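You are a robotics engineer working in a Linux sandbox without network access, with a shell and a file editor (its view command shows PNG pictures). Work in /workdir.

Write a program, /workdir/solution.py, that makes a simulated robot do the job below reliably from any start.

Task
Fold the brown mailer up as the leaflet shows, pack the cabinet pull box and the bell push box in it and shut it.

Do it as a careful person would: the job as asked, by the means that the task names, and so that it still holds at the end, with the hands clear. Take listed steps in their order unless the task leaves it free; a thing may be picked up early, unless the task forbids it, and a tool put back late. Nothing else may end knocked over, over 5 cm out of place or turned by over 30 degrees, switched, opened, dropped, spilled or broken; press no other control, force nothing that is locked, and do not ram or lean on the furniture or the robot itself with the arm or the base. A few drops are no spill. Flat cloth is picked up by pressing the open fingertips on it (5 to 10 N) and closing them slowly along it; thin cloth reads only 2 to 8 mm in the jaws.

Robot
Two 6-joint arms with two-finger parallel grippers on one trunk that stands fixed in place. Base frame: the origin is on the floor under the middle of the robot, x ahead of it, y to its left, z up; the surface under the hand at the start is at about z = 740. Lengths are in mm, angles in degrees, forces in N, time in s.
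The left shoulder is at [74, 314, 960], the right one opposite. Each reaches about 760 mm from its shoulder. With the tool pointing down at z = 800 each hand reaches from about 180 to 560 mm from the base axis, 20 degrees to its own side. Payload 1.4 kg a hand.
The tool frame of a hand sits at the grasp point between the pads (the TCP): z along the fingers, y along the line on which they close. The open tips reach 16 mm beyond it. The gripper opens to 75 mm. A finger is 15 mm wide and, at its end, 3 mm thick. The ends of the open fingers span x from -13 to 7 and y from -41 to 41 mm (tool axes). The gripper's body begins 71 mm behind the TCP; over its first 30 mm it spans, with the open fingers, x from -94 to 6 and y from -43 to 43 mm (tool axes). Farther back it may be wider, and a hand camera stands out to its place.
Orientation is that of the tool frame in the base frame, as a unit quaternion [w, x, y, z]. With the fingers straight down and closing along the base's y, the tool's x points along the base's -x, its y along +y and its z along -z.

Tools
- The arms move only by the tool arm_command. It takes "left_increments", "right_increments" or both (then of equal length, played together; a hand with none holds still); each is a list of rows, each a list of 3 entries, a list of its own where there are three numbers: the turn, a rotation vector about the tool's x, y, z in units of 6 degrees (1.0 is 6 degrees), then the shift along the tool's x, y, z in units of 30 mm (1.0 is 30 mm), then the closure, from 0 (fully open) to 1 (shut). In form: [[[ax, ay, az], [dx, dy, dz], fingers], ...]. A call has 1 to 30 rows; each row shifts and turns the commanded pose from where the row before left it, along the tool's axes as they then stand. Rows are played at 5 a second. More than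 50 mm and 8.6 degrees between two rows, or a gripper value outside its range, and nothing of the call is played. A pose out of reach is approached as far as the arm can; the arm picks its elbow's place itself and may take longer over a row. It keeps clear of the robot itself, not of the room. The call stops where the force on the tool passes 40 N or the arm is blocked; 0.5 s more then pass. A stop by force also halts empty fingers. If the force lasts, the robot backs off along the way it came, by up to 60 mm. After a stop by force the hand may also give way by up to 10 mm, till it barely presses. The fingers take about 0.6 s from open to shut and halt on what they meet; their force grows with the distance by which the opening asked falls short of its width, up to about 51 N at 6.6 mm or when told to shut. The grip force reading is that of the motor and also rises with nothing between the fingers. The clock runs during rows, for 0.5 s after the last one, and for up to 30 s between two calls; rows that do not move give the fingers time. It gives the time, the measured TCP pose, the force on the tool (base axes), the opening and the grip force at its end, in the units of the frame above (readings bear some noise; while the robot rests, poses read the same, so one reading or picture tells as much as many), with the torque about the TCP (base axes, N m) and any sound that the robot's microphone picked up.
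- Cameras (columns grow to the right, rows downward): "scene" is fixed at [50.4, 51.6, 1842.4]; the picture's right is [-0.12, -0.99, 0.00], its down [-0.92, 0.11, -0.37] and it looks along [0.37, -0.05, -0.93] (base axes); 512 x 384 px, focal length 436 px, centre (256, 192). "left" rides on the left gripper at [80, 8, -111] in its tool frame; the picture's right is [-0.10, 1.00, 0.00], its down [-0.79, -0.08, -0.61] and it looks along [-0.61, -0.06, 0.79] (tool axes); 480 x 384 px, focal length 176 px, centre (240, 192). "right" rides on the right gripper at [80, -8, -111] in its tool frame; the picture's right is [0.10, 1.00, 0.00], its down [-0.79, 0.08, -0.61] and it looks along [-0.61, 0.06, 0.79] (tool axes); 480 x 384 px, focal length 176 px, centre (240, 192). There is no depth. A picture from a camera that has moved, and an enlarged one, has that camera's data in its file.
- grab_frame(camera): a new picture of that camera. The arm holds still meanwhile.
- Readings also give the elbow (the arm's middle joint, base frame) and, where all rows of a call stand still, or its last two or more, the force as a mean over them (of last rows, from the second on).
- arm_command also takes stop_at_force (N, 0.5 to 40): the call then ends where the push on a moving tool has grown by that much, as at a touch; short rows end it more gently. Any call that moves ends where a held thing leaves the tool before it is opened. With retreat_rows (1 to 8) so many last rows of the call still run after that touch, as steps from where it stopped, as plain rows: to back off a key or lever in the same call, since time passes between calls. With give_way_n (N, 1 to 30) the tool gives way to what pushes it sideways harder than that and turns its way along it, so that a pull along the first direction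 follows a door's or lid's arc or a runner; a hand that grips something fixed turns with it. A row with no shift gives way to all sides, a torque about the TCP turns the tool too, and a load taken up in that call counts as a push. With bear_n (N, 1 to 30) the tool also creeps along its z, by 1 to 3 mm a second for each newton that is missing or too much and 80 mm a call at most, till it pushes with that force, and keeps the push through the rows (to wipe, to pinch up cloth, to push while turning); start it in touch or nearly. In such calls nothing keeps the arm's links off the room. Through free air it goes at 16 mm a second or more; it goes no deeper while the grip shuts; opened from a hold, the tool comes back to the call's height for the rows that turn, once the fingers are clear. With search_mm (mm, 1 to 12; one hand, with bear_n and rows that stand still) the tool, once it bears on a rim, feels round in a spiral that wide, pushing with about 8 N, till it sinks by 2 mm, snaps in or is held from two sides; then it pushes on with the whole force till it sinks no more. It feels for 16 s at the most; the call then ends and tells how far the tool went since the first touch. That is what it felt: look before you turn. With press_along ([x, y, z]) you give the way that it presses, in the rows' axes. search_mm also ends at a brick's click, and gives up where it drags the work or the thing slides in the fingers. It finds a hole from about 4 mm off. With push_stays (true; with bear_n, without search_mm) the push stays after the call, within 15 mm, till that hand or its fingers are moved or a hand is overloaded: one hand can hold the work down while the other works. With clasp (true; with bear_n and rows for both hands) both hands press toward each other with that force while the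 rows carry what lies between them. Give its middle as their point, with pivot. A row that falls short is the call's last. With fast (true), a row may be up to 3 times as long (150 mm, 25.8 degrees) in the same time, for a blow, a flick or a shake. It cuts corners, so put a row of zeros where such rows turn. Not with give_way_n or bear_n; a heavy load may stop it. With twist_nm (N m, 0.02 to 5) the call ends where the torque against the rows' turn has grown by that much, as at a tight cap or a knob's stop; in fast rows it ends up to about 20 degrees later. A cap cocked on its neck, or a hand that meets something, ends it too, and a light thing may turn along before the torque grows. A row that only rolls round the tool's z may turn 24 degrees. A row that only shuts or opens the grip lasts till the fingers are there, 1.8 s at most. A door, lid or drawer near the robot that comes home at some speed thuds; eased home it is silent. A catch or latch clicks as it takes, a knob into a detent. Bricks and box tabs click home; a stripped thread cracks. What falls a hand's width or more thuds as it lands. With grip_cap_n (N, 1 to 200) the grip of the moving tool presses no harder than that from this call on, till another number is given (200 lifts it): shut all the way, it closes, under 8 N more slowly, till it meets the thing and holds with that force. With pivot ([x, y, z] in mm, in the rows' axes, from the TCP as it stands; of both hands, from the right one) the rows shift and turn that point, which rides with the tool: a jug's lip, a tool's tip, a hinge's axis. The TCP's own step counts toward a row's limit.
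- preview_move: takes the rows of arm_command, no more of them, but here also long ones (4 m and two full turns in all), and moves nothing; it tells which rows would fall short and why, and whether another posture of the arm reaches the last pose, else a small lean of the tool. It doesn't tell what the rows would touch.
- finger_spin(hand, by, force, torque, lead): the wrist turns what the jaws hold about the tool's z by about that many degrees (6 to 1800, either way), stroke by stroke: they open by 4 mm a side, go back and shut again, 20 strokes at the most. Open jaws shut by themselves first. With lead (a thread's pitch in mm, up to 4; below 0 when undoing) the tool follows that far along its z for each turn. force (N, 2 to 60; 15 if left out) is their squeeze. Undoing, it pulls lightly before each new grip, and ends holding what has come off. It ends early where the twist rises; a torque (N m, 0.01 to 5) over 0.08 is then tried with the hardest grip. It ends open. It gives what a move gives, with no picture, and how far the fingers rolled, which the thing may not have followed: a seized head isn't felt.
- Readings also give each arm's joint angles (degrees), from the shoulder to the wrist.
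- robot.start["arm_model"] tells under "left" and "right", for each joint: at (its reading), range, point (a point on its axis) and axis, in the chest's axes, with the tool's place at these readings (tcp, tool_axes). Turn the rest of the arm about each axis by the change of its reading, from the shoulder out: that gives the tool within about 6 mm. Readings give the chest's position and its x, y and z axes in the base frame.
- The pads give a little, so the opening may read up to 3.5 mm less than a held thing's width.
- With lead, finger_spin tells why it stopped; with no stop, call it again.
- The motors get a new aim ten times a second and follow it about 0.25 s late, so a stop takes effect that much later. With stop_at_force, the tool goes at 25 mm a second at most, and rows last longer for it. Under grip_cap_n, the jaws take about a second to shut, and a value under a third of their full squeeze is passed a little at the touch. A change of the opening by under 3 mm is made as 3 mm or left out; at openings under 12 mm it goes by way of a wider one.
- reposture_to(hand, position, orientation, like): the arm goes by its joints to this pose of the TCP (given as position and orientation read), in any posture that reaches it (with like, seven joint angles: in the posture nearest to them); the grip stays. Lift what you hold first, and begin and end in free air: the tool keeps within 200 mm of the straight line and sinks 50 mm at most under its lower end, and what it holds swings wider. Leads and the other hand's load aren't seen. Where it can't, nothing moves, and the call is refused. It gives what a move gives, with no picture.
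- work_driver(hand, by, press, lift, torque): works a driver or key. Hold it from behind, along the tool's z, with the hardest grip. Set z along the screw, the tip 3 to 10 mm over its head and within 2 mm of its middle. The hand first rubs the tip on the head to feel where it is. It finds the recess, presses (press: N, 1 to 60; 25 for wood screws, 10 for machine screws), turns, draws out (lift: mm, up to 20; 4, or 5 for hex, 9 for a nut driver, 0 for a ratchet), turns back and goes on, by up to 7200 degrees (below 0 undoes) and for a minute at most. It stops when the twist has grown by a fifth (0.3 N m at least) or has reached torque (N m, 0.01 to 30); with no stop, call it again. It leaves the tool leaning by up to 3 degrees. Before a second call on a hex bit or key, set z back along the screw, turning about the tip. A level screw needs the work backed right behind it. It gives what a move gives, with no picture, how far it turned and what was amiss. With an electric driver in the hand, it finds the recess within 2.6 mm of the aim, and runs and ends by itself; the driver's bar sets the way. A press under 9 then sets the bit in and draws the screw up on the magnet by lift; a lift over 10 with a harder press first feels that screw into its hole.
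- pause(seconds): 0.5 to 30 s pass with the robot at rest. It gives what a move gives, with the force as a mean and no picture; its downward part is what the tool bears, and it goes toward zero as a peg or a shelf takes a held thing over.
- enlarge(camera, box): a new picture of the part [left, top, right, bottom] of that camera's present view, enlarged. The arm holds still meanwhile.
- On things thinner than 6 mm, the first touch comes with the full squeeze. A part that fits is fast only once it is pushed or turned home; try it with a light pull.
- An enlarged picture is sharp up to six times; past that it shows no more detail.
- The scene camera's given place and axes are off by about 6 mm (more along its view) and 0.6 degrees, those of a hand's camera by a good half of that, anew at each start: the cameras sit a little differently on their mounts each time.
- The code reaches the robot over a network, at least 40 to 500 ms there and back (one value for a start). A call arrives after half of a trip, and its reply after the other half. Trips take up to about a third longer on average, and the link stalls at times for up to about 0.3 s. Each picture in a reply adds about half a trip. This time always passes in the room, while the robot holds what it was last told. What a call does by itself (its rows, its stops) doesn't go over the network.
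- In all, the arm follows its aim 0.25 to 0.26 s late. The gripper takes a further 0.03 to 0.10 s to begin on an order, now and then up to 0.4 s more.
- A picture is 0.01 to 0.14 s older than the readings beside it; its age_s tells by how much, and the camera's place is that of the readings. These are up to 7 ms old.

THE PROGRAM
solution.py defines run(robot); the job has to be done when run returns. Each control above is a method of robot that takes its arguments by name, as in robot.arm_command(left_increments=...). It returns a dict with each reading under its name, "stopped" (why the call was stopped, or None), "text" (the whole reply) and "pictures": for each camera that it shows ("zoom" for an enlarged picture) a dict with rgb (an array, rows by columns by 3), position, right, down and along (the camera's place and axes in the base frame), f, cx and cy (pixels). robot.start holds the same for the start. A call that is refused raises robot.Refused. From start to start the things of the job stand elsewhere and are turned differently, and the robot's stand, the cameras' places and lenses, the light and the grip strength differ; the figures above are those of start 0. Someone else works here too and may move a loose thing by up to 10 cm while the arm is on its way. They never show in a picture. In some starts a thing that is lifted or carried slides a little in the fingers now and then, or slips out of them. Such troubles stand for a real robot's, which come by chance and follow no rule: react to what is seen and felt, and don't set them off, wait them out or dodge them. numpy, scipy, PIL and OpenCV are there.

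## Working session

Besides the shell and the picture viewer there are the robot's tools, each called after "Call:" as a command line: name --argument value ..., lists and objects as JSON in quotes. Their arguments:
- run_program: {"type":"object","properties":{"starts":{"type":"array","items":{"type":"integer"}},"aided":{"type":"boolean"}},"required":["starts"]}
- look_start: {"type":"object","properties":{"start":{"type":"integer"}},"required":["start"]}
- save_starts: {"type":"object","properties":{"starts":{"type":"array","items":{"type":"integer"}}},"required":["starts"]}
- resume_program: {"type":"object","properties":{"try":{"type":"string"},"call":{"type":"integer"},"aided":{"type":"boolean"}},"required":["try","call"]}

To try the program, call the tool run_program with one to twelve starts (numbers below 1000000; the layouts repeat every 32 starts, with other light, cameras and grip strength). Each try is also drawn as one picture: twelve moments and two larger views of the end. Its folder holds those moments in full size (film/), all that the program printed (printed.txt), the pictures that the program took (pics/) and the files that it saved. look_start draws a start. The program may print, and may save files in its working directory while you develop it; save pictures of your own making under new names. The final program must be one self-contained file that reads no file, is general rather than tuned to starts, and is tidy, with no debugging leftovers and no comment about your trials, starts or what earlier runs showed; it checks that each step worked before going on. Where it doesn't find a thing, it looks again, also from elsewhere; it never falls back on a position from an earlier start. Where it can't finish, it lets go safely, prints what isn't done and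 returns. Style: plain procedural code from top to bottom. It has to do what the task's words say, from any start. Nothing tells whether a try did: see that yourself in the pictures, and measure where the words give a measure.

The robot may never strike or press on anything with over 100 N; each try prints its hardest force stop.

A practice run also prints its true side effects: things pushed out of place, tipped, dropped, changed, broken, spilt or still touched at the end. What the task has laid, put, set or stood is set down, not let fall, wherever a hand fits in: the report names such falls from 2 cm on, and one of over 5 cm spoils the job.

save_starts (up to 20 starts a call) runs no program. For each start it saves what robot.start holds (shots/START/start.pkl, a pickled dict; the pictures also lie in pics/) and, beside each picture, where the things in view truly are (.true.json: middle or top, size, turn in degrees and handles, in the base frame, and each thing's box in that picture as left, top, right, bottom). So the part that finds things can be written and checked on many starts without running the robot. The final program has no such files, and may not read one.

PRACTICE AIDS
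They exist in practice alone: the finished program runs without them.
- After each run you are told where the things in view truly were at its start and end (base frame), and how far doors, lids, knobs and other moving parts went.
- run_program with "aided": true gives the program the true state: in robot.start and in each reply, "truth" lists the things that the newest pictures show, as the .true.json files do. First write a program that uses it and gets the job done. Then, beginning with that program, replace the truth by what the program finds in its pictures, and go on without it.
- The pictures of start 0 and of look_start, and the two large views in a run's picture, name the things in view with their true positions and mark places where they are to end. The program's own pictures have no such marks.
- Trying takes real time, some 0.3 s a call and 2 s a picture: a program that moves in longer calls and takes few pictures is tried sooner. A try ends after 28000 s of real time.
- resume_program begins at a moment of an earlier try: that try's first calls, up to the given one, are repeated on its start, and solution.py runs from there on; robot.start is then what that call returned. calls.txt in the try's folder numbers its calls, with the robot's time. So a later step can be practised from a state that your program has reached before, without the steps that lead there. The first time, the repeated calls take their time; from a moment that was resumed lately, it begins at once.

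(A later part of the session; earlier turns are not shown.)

```bash
cd /workdir && sed -n 470,930p dev/job.py
```

```text
    start, way = world['M'], []
    if max(apart(start, goal) / np.array([8, 3])) > 1:
        for s in np.linspace(0, 1, 7)[1:]:
            world['M'] = pose(between(start, goal, s)[:3, :3], between(start, goal, s * s)[:3, 3])
            way.append(front_grip(hand))
        move({hand: way}, step=15, turn=4, rest=1)


def lean_front(hand, angle, force=12):
    """Holds the mailer down by its front wall, which stands at the given angle."""
    folds['front'] = angle
    along = own(hand, [0, np.cos(np.radians(angle)), -np.sin(np.radians(angle))])
    move({hand: aim(hand)}, push={hand: -force / 2 * UP})
    move({hand: front_grip(hand)}, step=6, turn=4, push={hand: force * along}, rest=1)
    show(hand, 'lean')
    follow(hand, front_grip(hand))
    move({hand: front_grip(hand)})


def follow(hand, grip):
    """Moves the believed place of the mailer by as much as the hand that grips it is off its grip."""
    world['M'] = shifted(world['M'], (apply(tool_pose(hand), TIP) - apply(grip, TIP)) * [1, 1, 0])


def leave_front(hand):
    ease(hand)
    move({hand: aim(hand)}, grip=0.5, rest=2)
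    move({hand: front_grip(hand, 80)}, step=20)


def bring_to(place):
    hand = 'right' if yaw_of(world['M']) > -95 else 'left'
    take_front(hand, world[place])
    lean_front(hand, 87)
    leave_front(hand)


def stands_at(place):
    shift, turn = apart(world['M'], world[place])
    return shift < 16 and turn < 4.5


# ---------------------------------------------------------------- ears and sides
def fold_ear(hand, wall):
    """Sweeps an ear round till it lies against its wall, so that it springs back square."""
    back, turned = wall == 'back', 0.7 * (-90 - yaw_of(world[hand]))

    def spot(e, out=0, up=0):
        if back:
            stands = np.interp(e, [-20, 25, 90, 135, 175], [folds[wall], *[min(folds[wall] + 10, 80)] * 2, 65, 54])
            reach, height = np.interp(e, [20, 66, 130], [49, 42, 40]), np.interp(e, [0, 66, 130], [15, 17, 25])
            R = slant(*(np.interp(e, [40, 130], v) for v in ([160, 120 + turned], [45, 50], [90, 107])))
        else:
            stands, reach, height = folds[wall], 40, -30
            R = slant(np.interp(e, [-20, 40], [170, 150]) + turned, 60, np.interp(e, [-20, 60], [20, 90]))
        F = panel_frames({wall: stands, f'right {wall} ear': e})[f'right {wall} ear']
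        return at(hand, R, apply(F, [94.9 + reach + out, np.sign(height) * HALF_Y + height, -5]) + up * UP), own(hand, F[:3, 2])
    rests = folds[f'{hand} {wall} ear']
    first = min(30, rests) - 22
    approach(hand, spot(first, 28, 35)[0] if back else spot(first, 5, 80)[0], 1, check=False)
    move({hand: spot(first)[0]}, step=15)
    show(hand, 'behind')
    for e in range(33 * int(first > -15), 166, 33):
        force = (2.6 if back else 1.6) * (e > rests + 20)
        move({hand: [spot(e - 16)[0], spot(e)[0]]}, step=10, turn=5, push={hand: spot(e)[1] * force})
        settle(hand, within=7, tries=2, most=4)
        show(hand, f'ear {e}')
    move({hand: spot(175)[0]}, step=5, rest=10)
    show(hand, wall + ' ear')
    arms[hand]['trim'] = np.zeros(6)
    move({hand: [spot(130)[0], spot(100)[0], spot(70)[0]]}, step=12, push={hand: 0 * UP})
    move({hand: spot(70, 0, 70)[0]}, step=20)
    folds[f'{hand} {wall} ear'] = 92


def open_ears(hand):
    return [wall for wall in ('back', 'front') if folds[f'{hand} {wall} ear'] < 80]


def fold_ears(hand):
    holder, walls = OTHER[hand], open_ears(hand)
    take_front(holder, world[hand])
    lean_front(holder, 74)
    for wall in walls:
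        follow(holder, front_grip(holder))
        fold_ear(hand, wall)
    swing({hand: rest_pose(hand)})
    lean_front(holder, 87)
    leave_front(holder)


def side_home(hand):
    return folds[hand + ' outer'] > 80


def hold_back_ear(hand):
    """Takes a back ear between the fingers and presses it down, which stands the back wall upright."""
    def grip(wall, ear, up=0):
        F = panel_frames({'back': wall, 'right back ear': ear})['right back ear']
        R = F[:3, :3] @ panel_frames({'back': 90, 'right back ear': 90})['right back ear'][:3, :3].T
        return at(hand, R @ slant(90, 42, 0), apply(F, [94.9 + 38, HALF_Y + 30, 0]) + up * UP)
    wall, ear = folds['back'], folds[hand + ' back ear']
    approach(hand, grip(wall, ear, 70), 0.5)
    move({hand: grip(wall, ear)}, step=15, rest=1)
    settle(hand)
    pinch(hand, 'the ear')
    move({hand: aim(hand)}, push={hand: -5 * UP})
    move({hand: grip(91, 90)}, step=4, turn=3, push={hand: -10 * UP})
    bear_down(hand, 15)
    show(hand, 'upright')
    folds.update({'back': 90, hand + ' back ear': 90})


def side_frame(outer, top=0, inner=0):
    return panel_frames({'right outer': outer, 'right top': top, 'right inner': inner})['right inner']


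def over_side(dip, tilt=22):
    """Tool pointing inward and down at a side, leaning away from the lid."""
    return slant(180, dip) @ rot([0, 1, 0], -tilt)


def lift_side(hand):
    """Tips the mailer up by its front wall, slides a finger under a side and lifts that, so that it stays half way up."""
    def under(outer, reach, off):
        F = side_frame(outer, 3, 2)
        return at(hand, over_side(33, 0), apply(F, [172 + reach, -30, -off])), own(hand, F[:3, 2])
    holder = OTHER[hand]
    take_front(holder, world[hand])
    move({holder: front_grip(holder, 32)}, step=8, rest=1)
    show(holder, 'tipped')
    slide_under(hand, over_side(33, 0), (256, -30), (218, -30))
    move({hand: under(10, 46, 14)[0], holder: front_grip(holder)}, step=6, rest=1)
    lean_front(holder, 87)
    for *way, force in ((25, 46, 9, 1.5), (50, 44, 4, 1.5), (74, 42, 3, 1.5), (40, 46, 6, 0), (32, 86, 16, 0)):
        T, normal = under(*way)
        move({hand: T}, step=10, push={hand: normal * force}, rest=1)
        show(hand, f'lift {way}')
    folds[hand + ' outer'] = 34
    swing({hand: rest_pose(hand)})
    leave_front(holder)


def roll_side(hand):
    """Rolls a side over the ears between the open fingers and squeezes it together."""
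    def place(outer, top, inner, reach, dip, clear):
        tip, R = apply(side_frame(outer, top, inner), [172 + reach, -22, -3]), over_side(dip)
        inside = apply(inv(side_frame(outer)), tip)[2]
        gap = min(75, (inside + clear) / np.cos(np.radians(outer - dip)))
        upper = np.array([1.5, np.sign(R[2, 1] - R[0, 1]) * gap / 2, 15])
        return at(hand, R, tip, upper), gap, upper * [1, SIDE[hand], 1]
    rests = [folds[f'{hand} {part}'] for part in ('outer', 'top', 'inner')]
    curled = rests[1] + rests[2] > 50
    if curled:
        rise = [(outer, 35, 45, 36, max(25, outer - 35), 0, 3) for outer in (rests[0] - 14, rests[0] + 5, 70, 88)]
    else:
        rise = [(rests[0] - 12, *rests[1:], 46, 33, 28, 0)]
    ways = [(rests[0] + 6, 2, 2, 46, 33, 30, 1.5), (62, 4, 3, 44, 33, 40, 1.5), (80, 5, 4, 40, 33, 40, 2),
            (90, 14, 9, 38, 33, 26, 4.5), (90, 42, 8, 38, 34, 10, 4), (90, 72, 8, 38, 40, 5, 3.5),
            (89, 97, 14, 40, 58, 4, 4), (88, 98, 38, 44, 72, 4, 3), (87, 97, 56, 46, 82, 3, 2), (87, 95, 68, 44, 90, 3, 0)]
    ways = [(*np.maximum(way[:3], [rests[0], rests[1], min(rests[2], 50)]), *way[3:]) for way in ways[6 * curled:]]
    T, gap, _ = place(*rise[0][:6])
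    approach(hand, T, 1 - gap / 75, check=False)
    for *way, force in rise[1:] + ways:
        T, gap, arms[hand]['tip'] = place(*way)
        normal = side_frame(*way[:1 if way[5] == 0 else 3])[:3, 2]
        move({hand: T}, step=8, turn=3, gap=gap, push={hand: own(hand, normal) * force}, rest=1)
        show(hand, f'roll {np.round(way[:3])}', arms[hand]['tip'])
    arms[hand]['tip'] = TIP
    move({hand: aim(hand)}, gap=32, rest=1)
    move({hand: astride_side(hand, 13, 89)}, step=5, rest=1)
    move({hand: astride_side(hand, 13)}, step=1.5, gap=12, rest=1)
    move({hand: astride_side(hand, 13)}, grip=1, rest=6, grip_cap_n=200)
    show(hand, 'squeeze')
    if not 6 < last[hand + '_finger_gap'] < 12:
        raise Hitch(f"the {hand} side won't close")
    follow(hand, astride_side(hand, 13))
    folds.update({f'{hand} {part}': 90 for part in ('outer', 'top', 'inner', 'front ear', 'back ear')}, front=90, back=90)


def astride_side(hand, z, x=95, y=-18):
    return at(hand, over_side(90), [x, y, z])


def seat_side(hand):
    """Squeezes a rolled side, draws its inner wall down till its tabs click and presses on its top."""
    world[hand + ' pressed'] = world.get(hand + ' pressed', 0) + 1
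    move({hand: aim(hand)}, gap=26, rest=2)
    move({hand: astride_side(hand, 24)}, step=10, rest=1)
    move({hand: aim(hand)}, grip=1, rest=5, grip_cap_n=200)
    move({hand: aim(hand)}, grip=1, rest=3, grip_cap_n=10)
    for force in (6, 11, 15, 19):
        if not clicked():
            move({hand: astride_side(hand, 20)}, push={hand: -force * UP}, rest=2)
            show(hand, f'draw {force}')
    ease(hand)
    move({hand: aim(hand)}, gap=28, rest=2)
    move({hand: astride_side(hand, 80, y=-8)}, step=12)
    move({hand: aim(hand)}, gap=4, rest=3)
    settle(hand)
    for force in (6, 15):
        move({hand: astride_side(hand, 71, y=-8)}, step=3, push={hand: -force * UP}, rest=2)
    show(hand, 'seat')
    let_go(hand, 50)


def clicked():
    return sum(sound.count('click') for sound in sounds) >= 2


def close_side(hand):
    """Rolls a side in and seats it while the other hand holds the mailer down."""
    holder = OTHER[hand]
    by_front = side_home(holder)
    if by_front:
        take_front(holder, world[hand])
        lean_front(holder, 88, 15)
    else:
        if not (stands_at(hand) and 85 < folds['front'] < 90.7):
            bring_to(hand)
            look()
        hold_back_ear(holder)
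    sounds.clear()
    roll_side(hand)
    seat_side(hand)
    swing({hand: rest_pose(hand)})
    if by_front:
        leave_front(holder)
    else:
        ease(holder)
        move({holder: aim(holder)}, grip=0.5, rest=2)
        let_go(holder)


def fold_side(hand):
    """Does what a side needs next; one that stands rolled in without having clicked is pressed down again."""
    if side_home(hand):
        approach(hand, astride_side(hand, 110), 0.6)
        move({hand: astride_side(hand, 75)}, step=15, rest=1)
        settle(hand)
        seat_side(hand)
    elif open_ears(hand):
        fold_ears(hand)
    elif folds[hand + ' outer'] < 20:
        lift_side(hand)
    else:
        world[hand + ' pressed'] = 0
        close_side(hand)


def side_seated(hand):
    return side_home(hand) and (clicked() or world.get(hand + ' pressed', 0) >= 3)


# ---------------------------------------------------------------- the lid
def lid_frame(lid, flap=None):
    return panel_frames({'back': 90, 'lid': lid, 'flap': flap or 0})['lid' if flap is None else 'flap']


def straddle(hand, x, front, behind, lid=None):
    """Fingers from the side astride the lid, their tips x from its middle and so far before and behind it."""
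    F = lid_frame(folds['lid'] if lid is None else lid)
    R = F[:3, :3] @ rot(UP, 20) @ axes([-1, 0, 0], x=[0, -1, 0])
    return at(hand, R, apply(F, [x, 196, (front + behind) / 2]))


def follow_wing(hand, path):
    for angle, reach, force in path:
        c, s = np.cos(np.radians(angle)), np.sin(np.radians(angle))
        front, behind = reach * s - 3 * c - 2.5 * (angle < 80), np.interp(angle, [85, 110], [-9, -2.5])
        push = own(hand, lid_frame(folds['lid'])[:3, :3] @ [-s, 0, max(c, 0)]) * force
        move({hand: straddle(hand, 87.1 + reach * c + 3 * s, front, behind)}, step=8, gap=front - behind, push={hand: push}, rest=1)


def clamp_wing(hand, check):
    """Folds a wing over between the opening fingers and squeezes it flat on the lid."""
    path = [step for step in ((15, 44, 2), (40, 42, 3), (65, 40, 3), (90, 40, 3), (115, 38, 3), (138, 36, 2))
            if step[0] > folds[hand + ' wing'] - 10]
    behind = min(-14, folds[hand + ' wing'] - 10)
    front = behind if path[0][0] < 50 else 34
    approach(hand, straddle(hand, 170, front, behind), 1 - (front - behind) / 75, check)
    move({hand: straddle(hand, 137 + (behind + 14) / 3, front, behind)}, step=15, rest=1)
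    settle(hand)
    follow_wing(hand, path)
    move({hand: straddle(hand, 57, 4.5, -1.5)}, step=3, gap=6, push={hand: 0 * UP})
    pinch(hand, 'the wing', 3.5)
    folds[hand + ' wing'] = 175


def free_wing(hand):
    follow_wing(hand, [(140, 36, 0), (115, 39, 0), (90, 41, 0)])
    move({hand: straddle(hand, 135, 40, -9)}, step=15)
    folds[hand + ' wing'] = 100


def flap_grip(flap, x=65):
    """The right hand's hold on the tuck flap from the side."""
    F = lid_frame(folds['lid'], flap)
    return at('right', F[:3, :3] @ rot(UP, 9) @ axes([-1, 0, 0], x=[0, -1, 0]), apply(F, [x, 268.6, 0]))


def fold_flap():
    """Pinches the tuck flap and turns it square; it springs half way back."""
    start = folds['flap']
    approach('right', flap_grip(start, 115), 0.55, check=False)
    for x in (92, 65):
        move({'right': flap_grip(start, x)}, step=10, rest=1)
        settle('right')
    pinch('right', 'the tuck flap')
    move({'right': [flap_grip(a) for a in np.linspace(start, 87, 9)[1:]]}, step=8, turn=4, rest=16)
    show('right', 'flap')
    move({'right': [flap_grip(a) for a in (75, 64, 52)]}, step=8, turn=4, rest=1)
    move({'right': aim('right')}, gap=30, rest=2)
    move({'right': flap_grip(52, 120)}, step=15)
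    folds['flap'] = 48


def crease_lid():
    """Tips the clamped lid most of the way down and lets it come back, so that it rests leaning forward."""
    tipped = lambda angles: {'left': [straddle('left', 57, 4.5, -1.5, a) for a in angles]}
    move(tipped(np.linspace(folds['lid'], 55, 8)[1:]), step=8, turn=3, push={'left': -6 * UP}, rest=8)
    show('left', 'tipped')
    move(tipped((45, 35, 26)), step=8, turn=3, push={'left': -3 * UP})
    ease('left')
    folds['lid'] = 26


def lid_ready():
    return min(folds['left wing'], folds['right wing']) > 90 and folds['flap'] > 36 and folds['lid'] > 17


def ready_lid():
    """With the left hand clamping its wing on the lid, folds the flap and the other wing, then creases the lid."""
    upright = folds['lid'] < 12 and folds['flap'] < 25
    if upright:
        take_front('right', world['lid'])
        lean_front('right', 90)
        look(['left'])
    clamp_wing('left', not upright)
    move({'left': aim('left')}, push={'left': -10 * UP})
    if upright:
        leave_front('right')
    look(['right'])
    if folds['flap'] <= 36:
        fold_flap()
    if folds['right wing'] <= 90:
        clamp_wing('right', False)
        move({'right': aim('right')}, rest=6)
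        free_wing('right')
    look(['right'])
    if folds['flap'] > 36 and folds['right wing'] > 90 and folds['lid'] <= 17:
        swing({'right': rest_pose('right')})
        crease_lid()
    ease('left')
    free_wing('left')


def astride_lid(point, finger, gap, dip):
    """The right hand's pose with its lower (1) or upper (-1) fingertip at a point, pointing toward the lid's hinge."""
    R = rot([1, 0, 0], 90 - dip) @ rot([0, 1, 0], 28) @ axes([0, 0, -1], x=[1, 0, 0])
    return at('right', R, point, [5, finger * gap / 2, 15])


def on_lid(lid, dip):
    return astride_lid(apply(lid_frame(lid), [8, 247.6 - 32, -2.5]), -1, 75, dip)


def press_lid(start, force):
    """Presses the lid home with one finger of the right hand."""
    arms['right'].update(tip=np.array([5, -75 / 2, 15]), trim=np.zeros(6))
    move({'right': on_lid(start, 68)}, step=3, gap=75, rest=2)
    move({'right': [on_lid((start + 90) / 2, 72), on_lid(90, 75)]}, step=5, push={'right': -4 * UP}, rest=2)
    move({'right': aim('right')}, push={'right': -force * UP}, rest=15)
    show('right', 'home')
    ease('right')
    move({'right': shifted(aim('right'), own('right', [0, -20, 70]))}, step=8)
    folds.update(lid=90, flap=90)


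def tuck_lid():
    """Lowers the lid with one finger on it and one guiding the flap in, while the left hand backs the mailer."""
    lid, flap = folds['lid'], folds['flap']
    stop = lambda y, z: at('left', slant(180, 38, 0), [-3, y, z])
    nudge = lambda lid, flap: astride_lid(apply(lid_frame(lid, flap), [8, 247.6 + 32, -2.5]), 1, 37, 55)
    approach('right', shifted(nudge(lid, flap), 45 * UP), 1 - 37 / 75)
    arms['right']['tip'] = np.array([5, 37 / 2, 15])
    move({'right': shifted(nudge(lid, flap), 8 * UP)}, step=12, rest=1)
    settle('right')
    first = np.maximum((lid, flap), (47, 56))
    move({'right': [nudge(*w) for w in np.linspace((lid, flap), first, 4)]}, step=6, push={'right': -1 * UP}, rest=1)
    lid, flap = first
    folds.update(lid=lid, flap=flap)
    approach('left', stop(90, 100), 1, check=False)
    move({'left': stop(76, 52)}, step=12, rest=1)
    settle('left')
    move({'left': stop(68, 52)}, step=3, rest=1, push={'left': own('left', [0, -1, 0])})
    for goal, force, down in (((48, 72), 3, 0), ((50, 88), 5, 1), ((52, 103), 6, 2), ((55, 115), 7, 3), ((62, 115), 7, 3), ((69, 112), 6, 3)):
        way = np.linspace((lid, flap), np.maximum(goal, first), 3)[1:]
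        lid, flap = way[-1]
        push = own('right', lid_frame(lid, flap)[:3, 2]) * force - down * UP
        move({'right': [nudge(*w) for w in way], 'left': [aim('left')] * 2}, step=5, rest=1,
             push={'right': push, 'left': -0.8 * push * [1, 1, 0]})
        settle('right', within=3, tries=2, most=4)
        show('right', f'tuck {goal}')
    move({'right': nudge(72, 104), 'left': aim('left')}, step=3, push={'right': -3 * UP, 'left': 0 * UP}, rest=1)
    press_lid(74, 10)
    move({'left': [stop(80, 60), stop(85, 120)]}, step=15)


def shut_lid():
    """Does what the lid needs next."""
    if folds['lid'] > 72 and folds['flap'] > 80:
        approach('right', shifted(on_lid(folds['lid'], 68), 40 * UP), 0)
        press_lid(folds['lid'] - 3, 18)
    elif lid_ready():
        tuck_lid()
    else:
        ready_lid()


# ---------------------------------------------------------------- the job
def do_job():
    teal, red = ITEMS
    if 'flat' not in world:
        take_stock()
        choose_places()
    if 'calibrated' not in world:
        for name in ITEMS:
            see_to(f'set the {name} aside', lambda: parked(name), lambda: park(name), 5)
        see_to('move the blank within reach', blank_placed, drag_blank, 14)
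        see_to('calibrate the arms', lambda: world.get('calibrated'), lambda: world.update(calibrated=calibrate(7, 4)))
    if 'walls' not in world:
        loose.update(['left wing', 'front', 'left front ear', 'right front ear'])
        if folds['front'] < 3:
            see_to('lift the wing', lambda: folds['left wing'] > 6, raise_back, 6)
        see_to('raise the front wall', lambda: folds['front'] > 80, raise_front, 8)
        loose.update(['back', 'lid', 'left back ear', 'right back ear'])
        see_to('raise the back wall', lambda: folds['back'] > 60, raise_back)
        world['walls'] = True
        see_to('square the mailer up', lambda: stands_at('right'), lambda: bring_to('right'))
    for hand in ('right', 'left'):
        see_to(f'fold the {hand} ears in', lambda: not open_ears(hand), lambda: fold_ears(hand))
    for hand in ('right', 'left'):
        if not world.get(hand + ' seated'):
            loose.add(hand + ' outer')
            see_to(f'lift the {hand} side', lambda: folds[hand + ' outer'] > 20, lambda: lift_side(hand))
    for hand in ('right', 'left'):
        if not world.get(hand + ' seated'):
            sounds.clear()
            loose.update([hand + ' top', hand + ' inner', hand + ' wing'])
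            see_to(f'roll the {hand} side in', lambda: side_seated(hand), lambda: fold_side(hand), 7)
            world[hand + ' seated'] = True
            hold_fast(f'{hand} {part}' for part in ('outer', 'top', 'inner', 'front ear', 'back ear'))
    hold_fast(['front', 'back'])
    see_to(f'pack the {red}', lambda: in_mailer(red) is not None, lambda: pack(red, (5, 0), 10), 6)
    if in_mailer(teal) is None:
        see_to('make room beside it', lambda: in_mailer(red)[1] < -17, lambda: slide_bell_box(-24))
    see_to(f'pack the {teal}', lambda: in_mailer(teal) is not None, lambda: pack(teal, (-4, 32), 24), 6)
    see_to('make room for the flap', lambda: in_mailer(red)[1] > -21, lambda: slide_bell_box(-12))
    loose.add('flap')
    see_to('shut the lid', lambda: folds['lid'] > 86 and folds['flap'] > 80, shut_lid, 8)
```

```bash
cd /workdir && cat dev/clear.py dev/dbg.py dev/e25.py; cat t.py t3.py
```

```text
# ---------------------------------------------------------------- keeping clear
folds = dict.fromkeys(HINGES, 0.0)                # degrees, as last seen or as a step should have left them
loose, fast = set(), set()                        # hinges that have been worked, and those that the tabs hold square
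things = {}                                       # name -> (pose, half size)
world = {'M': table_pose(420, 60, -90)}           # the mailer's pose, and the places chosen for it
PLATE = (pose(np.eye(3), [32, 0, 886]), np.array([133, 425, 7]))


def hold_fast(hinges):
    for name in hinges:
        fast.add(name)
        loose.discard(name)
        folds[name] = 90.0


def finger_points():
    points = []
    for z in (15, 5, -12, -30, -48, -66):
        wide = np.interp(-z, [-15, 35, 52], [-4, -50, -94])
        thick = np.interp(-z, [-15, 12, 55], [2.5, 6.5, 22])
        points += [(x, y, z) for x in np.linspace(wide, 7, 2 + int((7 - wide) / 25)) for y in (0, thick)]
    return np.array(points)


FINGER = finger_points()
BODY = np.array([(x, y, -81, 12) for x in np.linspace(-82, -6, 5) for y in np.linspace(-31, 31, 4)]
                + [(-44, 0, z, 30) for z in (-112, -135)] + [(-44, 0, -166, 34)]
                + [(x, 0, -118, 14) for x in (-5, 15, 35, 55)] + [(86, y, -118, 21) for y in (-8, 8)], float)


def arm_balls(hand, q, gap):
    """Balls (x, y, z, radius) that stand for the arm at the true joint angles q."""
    T, _, pt = forward(hand, q)
    fingers = np.vstack([(FINGER + [0, gap / 2, 0]) * [1, s, 1] for s in (1, -1)])
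    balls = np.vstack([np.c_[fingers, np.zeros(len(fingers))], BODY, arms[hand]['load']])
    balls = [np.c_[apply(T, balls[:, :3]), balls[:, 3]]]
    wrist = apply(T, [-44.3, 0, -166])
    for a, b, radius in ((pt[1], pt[2], 40), (pt[2], pt[3], 38), (pt[3], wrist, 33), (wrist, wrist + 68 * unit(pt[4] - wrist), 35)):
        line = np.linspace(a, b, 2 + int(np.linalg.norm(b - a) / 30))
        balls.append(np.c_[line, np.full(len(line), radius)])
    return np.vstack(balls)


def gap_to_block(balls, T, half):
    return np.linalg.norm(np.maximum(np.abs(apply(inv(T), balls[:, :3])) - half, 0), axis=1) - balls[:, 3]


def blocks():
    """All that stands on the table, as blocks."""
    found = list(things.values())
    for name, F in panel_frames(folds).items():
        low, high = PANELS[name][3].min(0), PANELS[name][3].max(0)
        found.append((world['M'] @ F @ twist([*(low + high) / 2, 0, 0, 0, 0]), np.r_[(high - low) / 2, CARD / 2]))
    return found


def clearance(hand, joints):
    """Least distance of the arm from the things, the table, the robot's plate and the other arm, for each posture."""
    gap, other = 75 * (1 - arms[hand]['grip']), OTHER[hand]
    balls = np.array([arm_balls(hand, q + arms[hand]['offset'], gap) for q in joints])
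    flat = balls.reshape(-1, 4)
    others = arm_balls(other, arms[other]['q'] + arms[other]['offset'], 75 * (1 - arms[other]['grip']))
    on_base = np.hypot(flat[:, 0] - 70, np.abs(flat[:, 1]) - 300) < 110
    gaps = [gap_to_block(flat, *block) for block in blocks()]
    gaps += [flat[:, 2] - flat[:, 3] - TABLE, gap_to_block(flat, *PLATE) + 999 * on_base,
             (cdist(flat[:, :3], others[:, :3]) - others[:, 3]).min(1) - flat[:, 3]]
    return np.min(gaps, 0).reshape(len(joints), -1).min(1)


def rest_pose(hand):
    return pose(axes([0, 0, -1], x=[-1, 0, 0]), [270, -SIDE[hand] * 380, 950])


def joints_for(hand, T):
    q = inverse(hand, T, posture(hand, T)[0])[0]
    return q - joint_error(hand, q)


def joint_steps(hand, stops):
    """Joint angles along straight legs between the stops, a row's length apart."""
    steps = []
    for a, b in zip(stops, stops[1:]):
        poses = [forward(hand, a + s * (b - a))[0] for s in np.linspace(0, 1, 7)]
        gaps = np.array([apart(A, B) for A, B in zip(poses, poses[1:])]).max(0) * 6
        n = int(np.ceil(max(gaps[0] / 32, gaps[1] / 5.5, 1e-3)))
        steps += [a + k / n * (b - a) for k in range(1, n + 1)]
    return steps


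def route(hand, end):
    """The shortest of a few ways to the joint angles that keeps clear, else the one that keeps clearest."""
    start = arms[hand]['q']
    if np.abs(end - start).max() < 1:
        return [end]

    def detours(q):
        T = forward(hand, q)[0]
        inward = unit([60 - T[0, 3], -300 * SIDE[hand] - T[1, 3], 0])
        outward = np.array([0, -SIDE[hand], 0])
        shifts = (70 * UP, -70 * T[:3, 2], 110 * inward + 40 * UP, 110 * outward + 30 * UP)
        return [[]] + [[inverse(hand, shifted(T, v), q)[0]] for v in shifts if posture(hand, shifted(T, v))[1] > 3]
    ways = [[start] + a + home + b + [end] for a in detours(start) for b in detours(end)
            for home in ([], [joints_for(hand, rest_pose(hand))])]
    ways.sort(key=lambda way: np.linalg.norm(np.diff(way, axis=0), axis=1).sum() + 10 * len(way))
    first, final = clearance(hand, [start, end])
    best = (-np.inf, None)
    for way in ways:
        steps = joint_steps(hand, way)
        k = np.arange(len(steps))
        need = np.minimum(25, np.minimum(first + 4 * k, final + 4 * k[::-1]) - 3)
        spare = (clearance(hand, steps) - need).min()
        best = max(best, (spare, steps), key=lambda b: b[0])
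        if spare > 0:
            break
    dbg(best[0] < -2, '!! route', hand, round(best[0]), round(first), round(final))
    return best[1]


def swing(goals, grip=None, rest=0, **options):
    """Takes hands to true poses in free air, by their joints."""
    for hand in goals if grip is not None else ():
        arms[hand]['grip'] = grip
    ways = {hand: route(hand, joints_for(hand, T)) for hand, T in goals.items()}
    n = max(map(len, ways.values())) + rest
    send({hand: [row_to(hand, q) for q in way + way[-1:] * (n - len(way))] for hand, way in ways.items()}, **options)


def reach_for(hand, T, grip, rest=2):
    """Takes an empty hand to a pose, after the other has made way if it is idle."""
    other = OTHER[hand]
    if arms[other]['grip'] == 0 and apart(aim(other), rest_pose(other))[0] > 30:
        swing({other: rest_pose(other)})
    arms[hand]['tip'] = TIP
    swing({hand: T}, grip=grip, rest=rest, grip_cap_n=200)


# ---------------------------------------------------------------- poses about the mailer
FLIP_X, FLIP_Y = np.diag([-1.0, 1, 1, 1]), np.diag([1.0, -1, 1, 1])


def slant(heading, dip, roll=90):
    """Tool pointing toward heading (degrees from X) and down by dip; roll turns the camera up from below."""
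    z = rot(UP, heading) @ rot([0, 1, 0], dip) @ [1, 0, 0]
    below = rot(UP, heading) @ rot([0, 1, 0], dip) @ [0, 0, -1]
    return axes(z, x=rot(z, roll) @ below)


def at(hand, R, point, tip=TIP, frame=None):
    """Pose with the tip at a point of the mailer frame; given for the right hand, mirrored for the left."""
    T = pose(R, np.asarray(point, float) - R @ tip)
    return (world['M'] if frame is None else frame) @ (T if hand == 'right' else FLIP_X @ T @ FLIP_Y)


def own(hand, v):
    """A vector of the right hand's version of the mailer frame, in the base frame."""
    return world['M'][:3, :3] @ (np.asarray(v, float) * [SIDE[hand], 1, 1])


# ---------------------------------------------------------------- development aids
import pickle, time
np.set_printoptions(precision=1, suppress=True, linewidth=200)
LOG = []
USE_TRUTH = False
QUIET = True
TRACE = open('trace.txt', 'w') if 'NO_TRACE' not in globals() else None
KEY = {'wall top': 'top', 'outer wall': 'outer', 'inner wall': 'inner', 'lid wing': 'wing', 'front wall': 'front', 'back wall': 'back', 'tuck flap': 'flap'}
def say(*a):
    print(*a, file=TRACE, flush=True)
def dbg(cond, *a):
    if cond: say('  ', *a)
def short(n):
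    n = n.replace('brown mailer ', '')
    for a, b in KEY.items(): n = n.replace(a, b)
    return n
def true_angles(tr=None):
    return {short(t['name']): t['now'] for t in (tr or last.get('truth') or []) if 'now' in t}
def true_mailer(tr=None):
    m = [t for t in (tr or last.get('truth') or []) if t['name'] == 'brown mailer']
    return '%d,%d,%d,%d,%d' % (*m[0]['centre'], m[0]['yaw'], m[0]['tilt']) if m else ''
ab = lambda k: ''.join(w[0] for w in k.split()).upper() if ' ' in k else k
def astr(A, skip=True):
    return ' '.join(f'{ab(k)}={v:.{int(k in ("front", "back") and v > 80)}f}' for k, v in sorted(A.items()) if abs(v) > 2.5 and not (k in fast and abs(v - 90) < 7) and not (skip and abs(v - 90) < 3.5 and k not in ('front', 'back', 'lid')))
def tstr():
    return str(true_mailer()) + ' ' + astr(true_angles(), False)
SEEN = {}
def picture(camera, box=None):
    r = robot.enlarge(camera=camera, box=box) if box is not None else robot.grab_frame(camera=camera)
    p = r['pictures']['zoom' if box is not None else camera]
    if 'truth' in r:
        last['truth'] = r['truth']
        if SEEN.get('t') != last['t']: SEEN.clear()
        SEEN.update({t['name']: t for t in r['truth']}, t=last['t'])
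    LOG.append(dict(cam=camera, box=box, pic=dict(p, rgb=None), png=cv2.imencode('.jpg', p['rgb'][..., ::-1], [1, 97, cv2.IMWRITE_JPEG_SAMPLING_FACTOR, 0x111111])[1], n=robot.n, folds=dict(folds), loose=set(loose), fast=set(fast), world=dict(world), things=dict(things),
                    state={k: v for k, v in last.items() if k not in ('pictures', 'text', 'arm_model')}, cal={h: (a['offset'], a['mount']) for h, a in arms.items()}))
    return p
def seen():
    return [t for k, t in SEEN.items() if k != 't']
def compare(best, views):
    _, share, M, A = best
    out = f'look #{len(LOG) - len(views)} {share:.2f} {M[0, 3]:.0f},{M[1, 3]:.0f},{yaw_of(M):.0f} {astr(A, False)}'
    if 'brown mailer' in SEEN:
        if world.get('gauge') is None: world['gauge'] = M @ inv(true_M(seen()))
        T = world['gauge'] @ true_M(seen()); TA = true_angles(seen()); d = apart(T, M)
        bad = [f'{ab(k)}:{v:.0f}' for k, v in TA.items() if abs(v - A[k]) > (4 if k.split()[-1] not in ('top', 'inner') else 12)]
        if d[0] > 4 or d[1] > 1.5 or bad: out += f'  ## TRUE {true_mailer(seen())} d={d[0]:.0f} ' + ' '.join(bad)
    say(out)
def gauge():
    world['gauge'] = None
def override():
    if USE_TRUTH and 'brown mailer' in SEEN:
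        if apart(world['gauge'] @ true_M(seen()), world['M'])[0] > 8: world['M'] = world['gauge'] @ true_M(seen())
        folds.update({k: v for k, v in true_angles(seen()).items() if abs(v - folds[k]) > 6})
def save():
    pickle.dump(dict(log=LOG, start=START), open('log.pkl', 'wb'))
def show(h, tag='', tip=(1.5, 0, 15)):
    T = tool_pose(h); A = aim(h); Mi = inv(world['M'])
    want = apply(Mi @ A, tip); tip = apply(Mi @ T, tip); f = lambda v: ','.join(f'{x:.0f}' for x in v)
    say(f"    . {tag} {h[0]} tip={f(tip)} err={f(tip - want)} F={f(last[h + '_ft_force'])} g={last[h + '_finger_gap']:.0f} {true_mailer()} {astr(true_angles())}")
FLATC = {'front': (0, -94.7), 'back': (0, 95.2), 'lid': (0, 188.2), 'flap': (0, 278)}
for _s, _k in (('left', -1), ('right', 1)):
    FLATC.update({_s + ' ' + n: (_k * x, y) for n, x, y in (('front ear', 122.5, -93.7), ('back ear', 122.5, 93.7), ('outer', 132, 0), ('top', 168.9, 0), ('inner', 205.1, 0), ('wing', 112, 189))})
def true_M(tr):
    F = panel_frames({**folds, **true_angles(tr)}); known = true_angles(tr)
    m = [t for t in tr if t['name'] == 'brown mailer'][0]
    A = [[0, 0, 0]]; B = [m['centre']]
    for t in tr:
        n = short(t['name'])
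        if n in FLATC and PANELS[n][0] in ('floor', *known):
            A.append(apply(F[n], [*FLATC[n], 0])); B.append(t['centre'])
    A = np.array(A, float); B = np.array(B, float)
    f = lambda x: np.r_[(apply(table_pose(*x), A) - B)[:, :2].ravel(), (x[2] - m['yaw']) * 1.0]
    return table_pose(*least_squares(f, [*m['centre'][:2], m['yaw']], loss='soft_l1').x)
def remarks(reply):
    for line in reply['text'].split('\n'):
        if not line.startswith(('t:', 'left_', 'right_', 'chest', 'truth', 'stops so far')) and 'joints allow' not in line and 'head pan' not in line and line.strip():
            say('  >>', line[:200])
def where():
    for t in seen():
        if t['name'] in ITEMS:
            t = dict(t, centre=apply(world['gauge'] if world.get('gauge') is not None else np.eye(4), t['centre']).round()); P = things.get(t['name'], [np.eye(4)])[0]
            say('   ', t['name'][:4], 'true', t['centre'], t['yaw'], t.get('tilt'), 'in box', apply(inv(world['M']), t['centre']).round(), 'err', (P[:3, 3] - t['centre']).round(), round((yaw_of(P) - t['yaw'] + 90) % 180 - 90))

RESUME = None
class Counter:
    """Counts the calls, so that a checkpoint knows its call number."""
    def __init__(s, r, n=0): s.r = r; s.n = n; s.start = r.start; s.Refused = getattr(r, 'Refused', Exception); s.dry = hasattr(r, 'T') and isinstance(r.T, dict)
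    def __getattr__(s, k):
        def f(*a, **kw):
            s.n += 1
            return getattr(s.r, k)(*a, **kw)
        return f
STOP = ()
def mark(name):
    if name.startswith(STOP): raise Unfinished('stop at ' + name)
    pickle.dump(dict(n=robot.n, arms=arms, last={k: v for k, v in last.items() if k != 'pictures'}, world=world, folds=folds, loose=loose, fast=fast, things=things, colour=table_colour, start=START, name=name), open(f'mark_{robot.n}.pkl', 'wb'))
    say(f'[{name} @{robot.n} t={last["t"]:.0f} cpu={time.process_time():.0f}]')
def begin(r):
    global robot, START
    if RESUME is None:
        START = dict(r.start, pictures={k: dict(p, rgb=None) for k, p in r.start['pictures'].items()})
        connect(Counter(r)); return None
    import base64
    S = min((pickle.loads(base64.b64decode(x)) for x in RESUME), key=lambda S: abs(S['last']['t'] - r.start['t']) + sum(np.abs(np.array(S['last'][h + '_position']) - r.start[h + '_position']).sum() for h in HANDS)); robot = Counter(r, S['n']); START = robot.start = S['start']
    arms.update(S['arms']); last.update(S['last']); world.update(S['world']); folds.update(S['folds']); things.update(S['things']); table_colour.update(S['colour'])
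    loose.update(S.get('loose', ['left wing', 'front', 'back', 'lid'] + [h for h in HINGES if 'ear' in h])); fast.update(S.get('fast', []))
    if 'loose' not in S:
        for h in HANDS:
            if world.get(h + ' seated'): hold_fast(f'{h} {part}' for part in ('outer', 'top', 'inner', 'front ear', 'back ear'))
    if robot.dry: r.resume(S)
    return S
def run(r):
    begin(r)
    try:
        do_job(); say('DONE'); print('DONE')
    except Unfinished as why:
        say('UNFINISHED', why); print('UNFINISHED', why)
    finally:
        save()
USE_TRUTH = False
import sys,pickle,runpy,numpy as np,os
os.makedirs('/tmp/t',exist_ok=True); os.chdir('/tmp/t')
G=runpy.run_path('/workdir/solution.py',init_globals={'NO_TRACE':1}); g=G['run'].__globals__
exec(open('/workdir/dev/check.py').read(),g); globals().update({k:v for k,v in g.items() if not k.startswith('__')})
class R: start=pickle.load(open('/workdir/shots/27/start.pkl','rb'))
connect(R)
def dense():
    P=[]
    for z in np.arange(15,-66,-2.):
        wide=np.interp(-z,[-15,35,52],[-4,-50,-94]); th=np.interp(-z,[-15,12,55],[2.5,6.5,22])
        P+=[(x,y,z) for x in np.linspace(wide,7,2+int((7-wide)/3)) for y in (0,th)]
    return np.array(P)
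D=dense()
def fingers(T,gap=0): return apply(T,np.vstack([(D+[0,gap/2,0])*[1,s,1] for s in (1,-1)]))
exec(open('/workdir/dev/lib.py').read())
import time
def setup(e):
    folds.update(e['folds']); loose.clear(); loose.update(e['loose']); fast.clear(); fast.update(e['fast']); world.update(e['world']); things.clear(); things.update(e['things'])
    for h in HANDS: arms[h]['offset'],arms[h]['mount']=e['cal'][h]
def pic(e): return dict(e['pic'],rgb=cv2.imdecode(e['png'],1)[...,::-1])
def view(e):
    setup(e); last.update(e['state']); return make_view(e['cam'],pic(e))
def opened(run):
    L=load(run); st=L['start']
    class R: start=st
    connect(R); return L['log']
```

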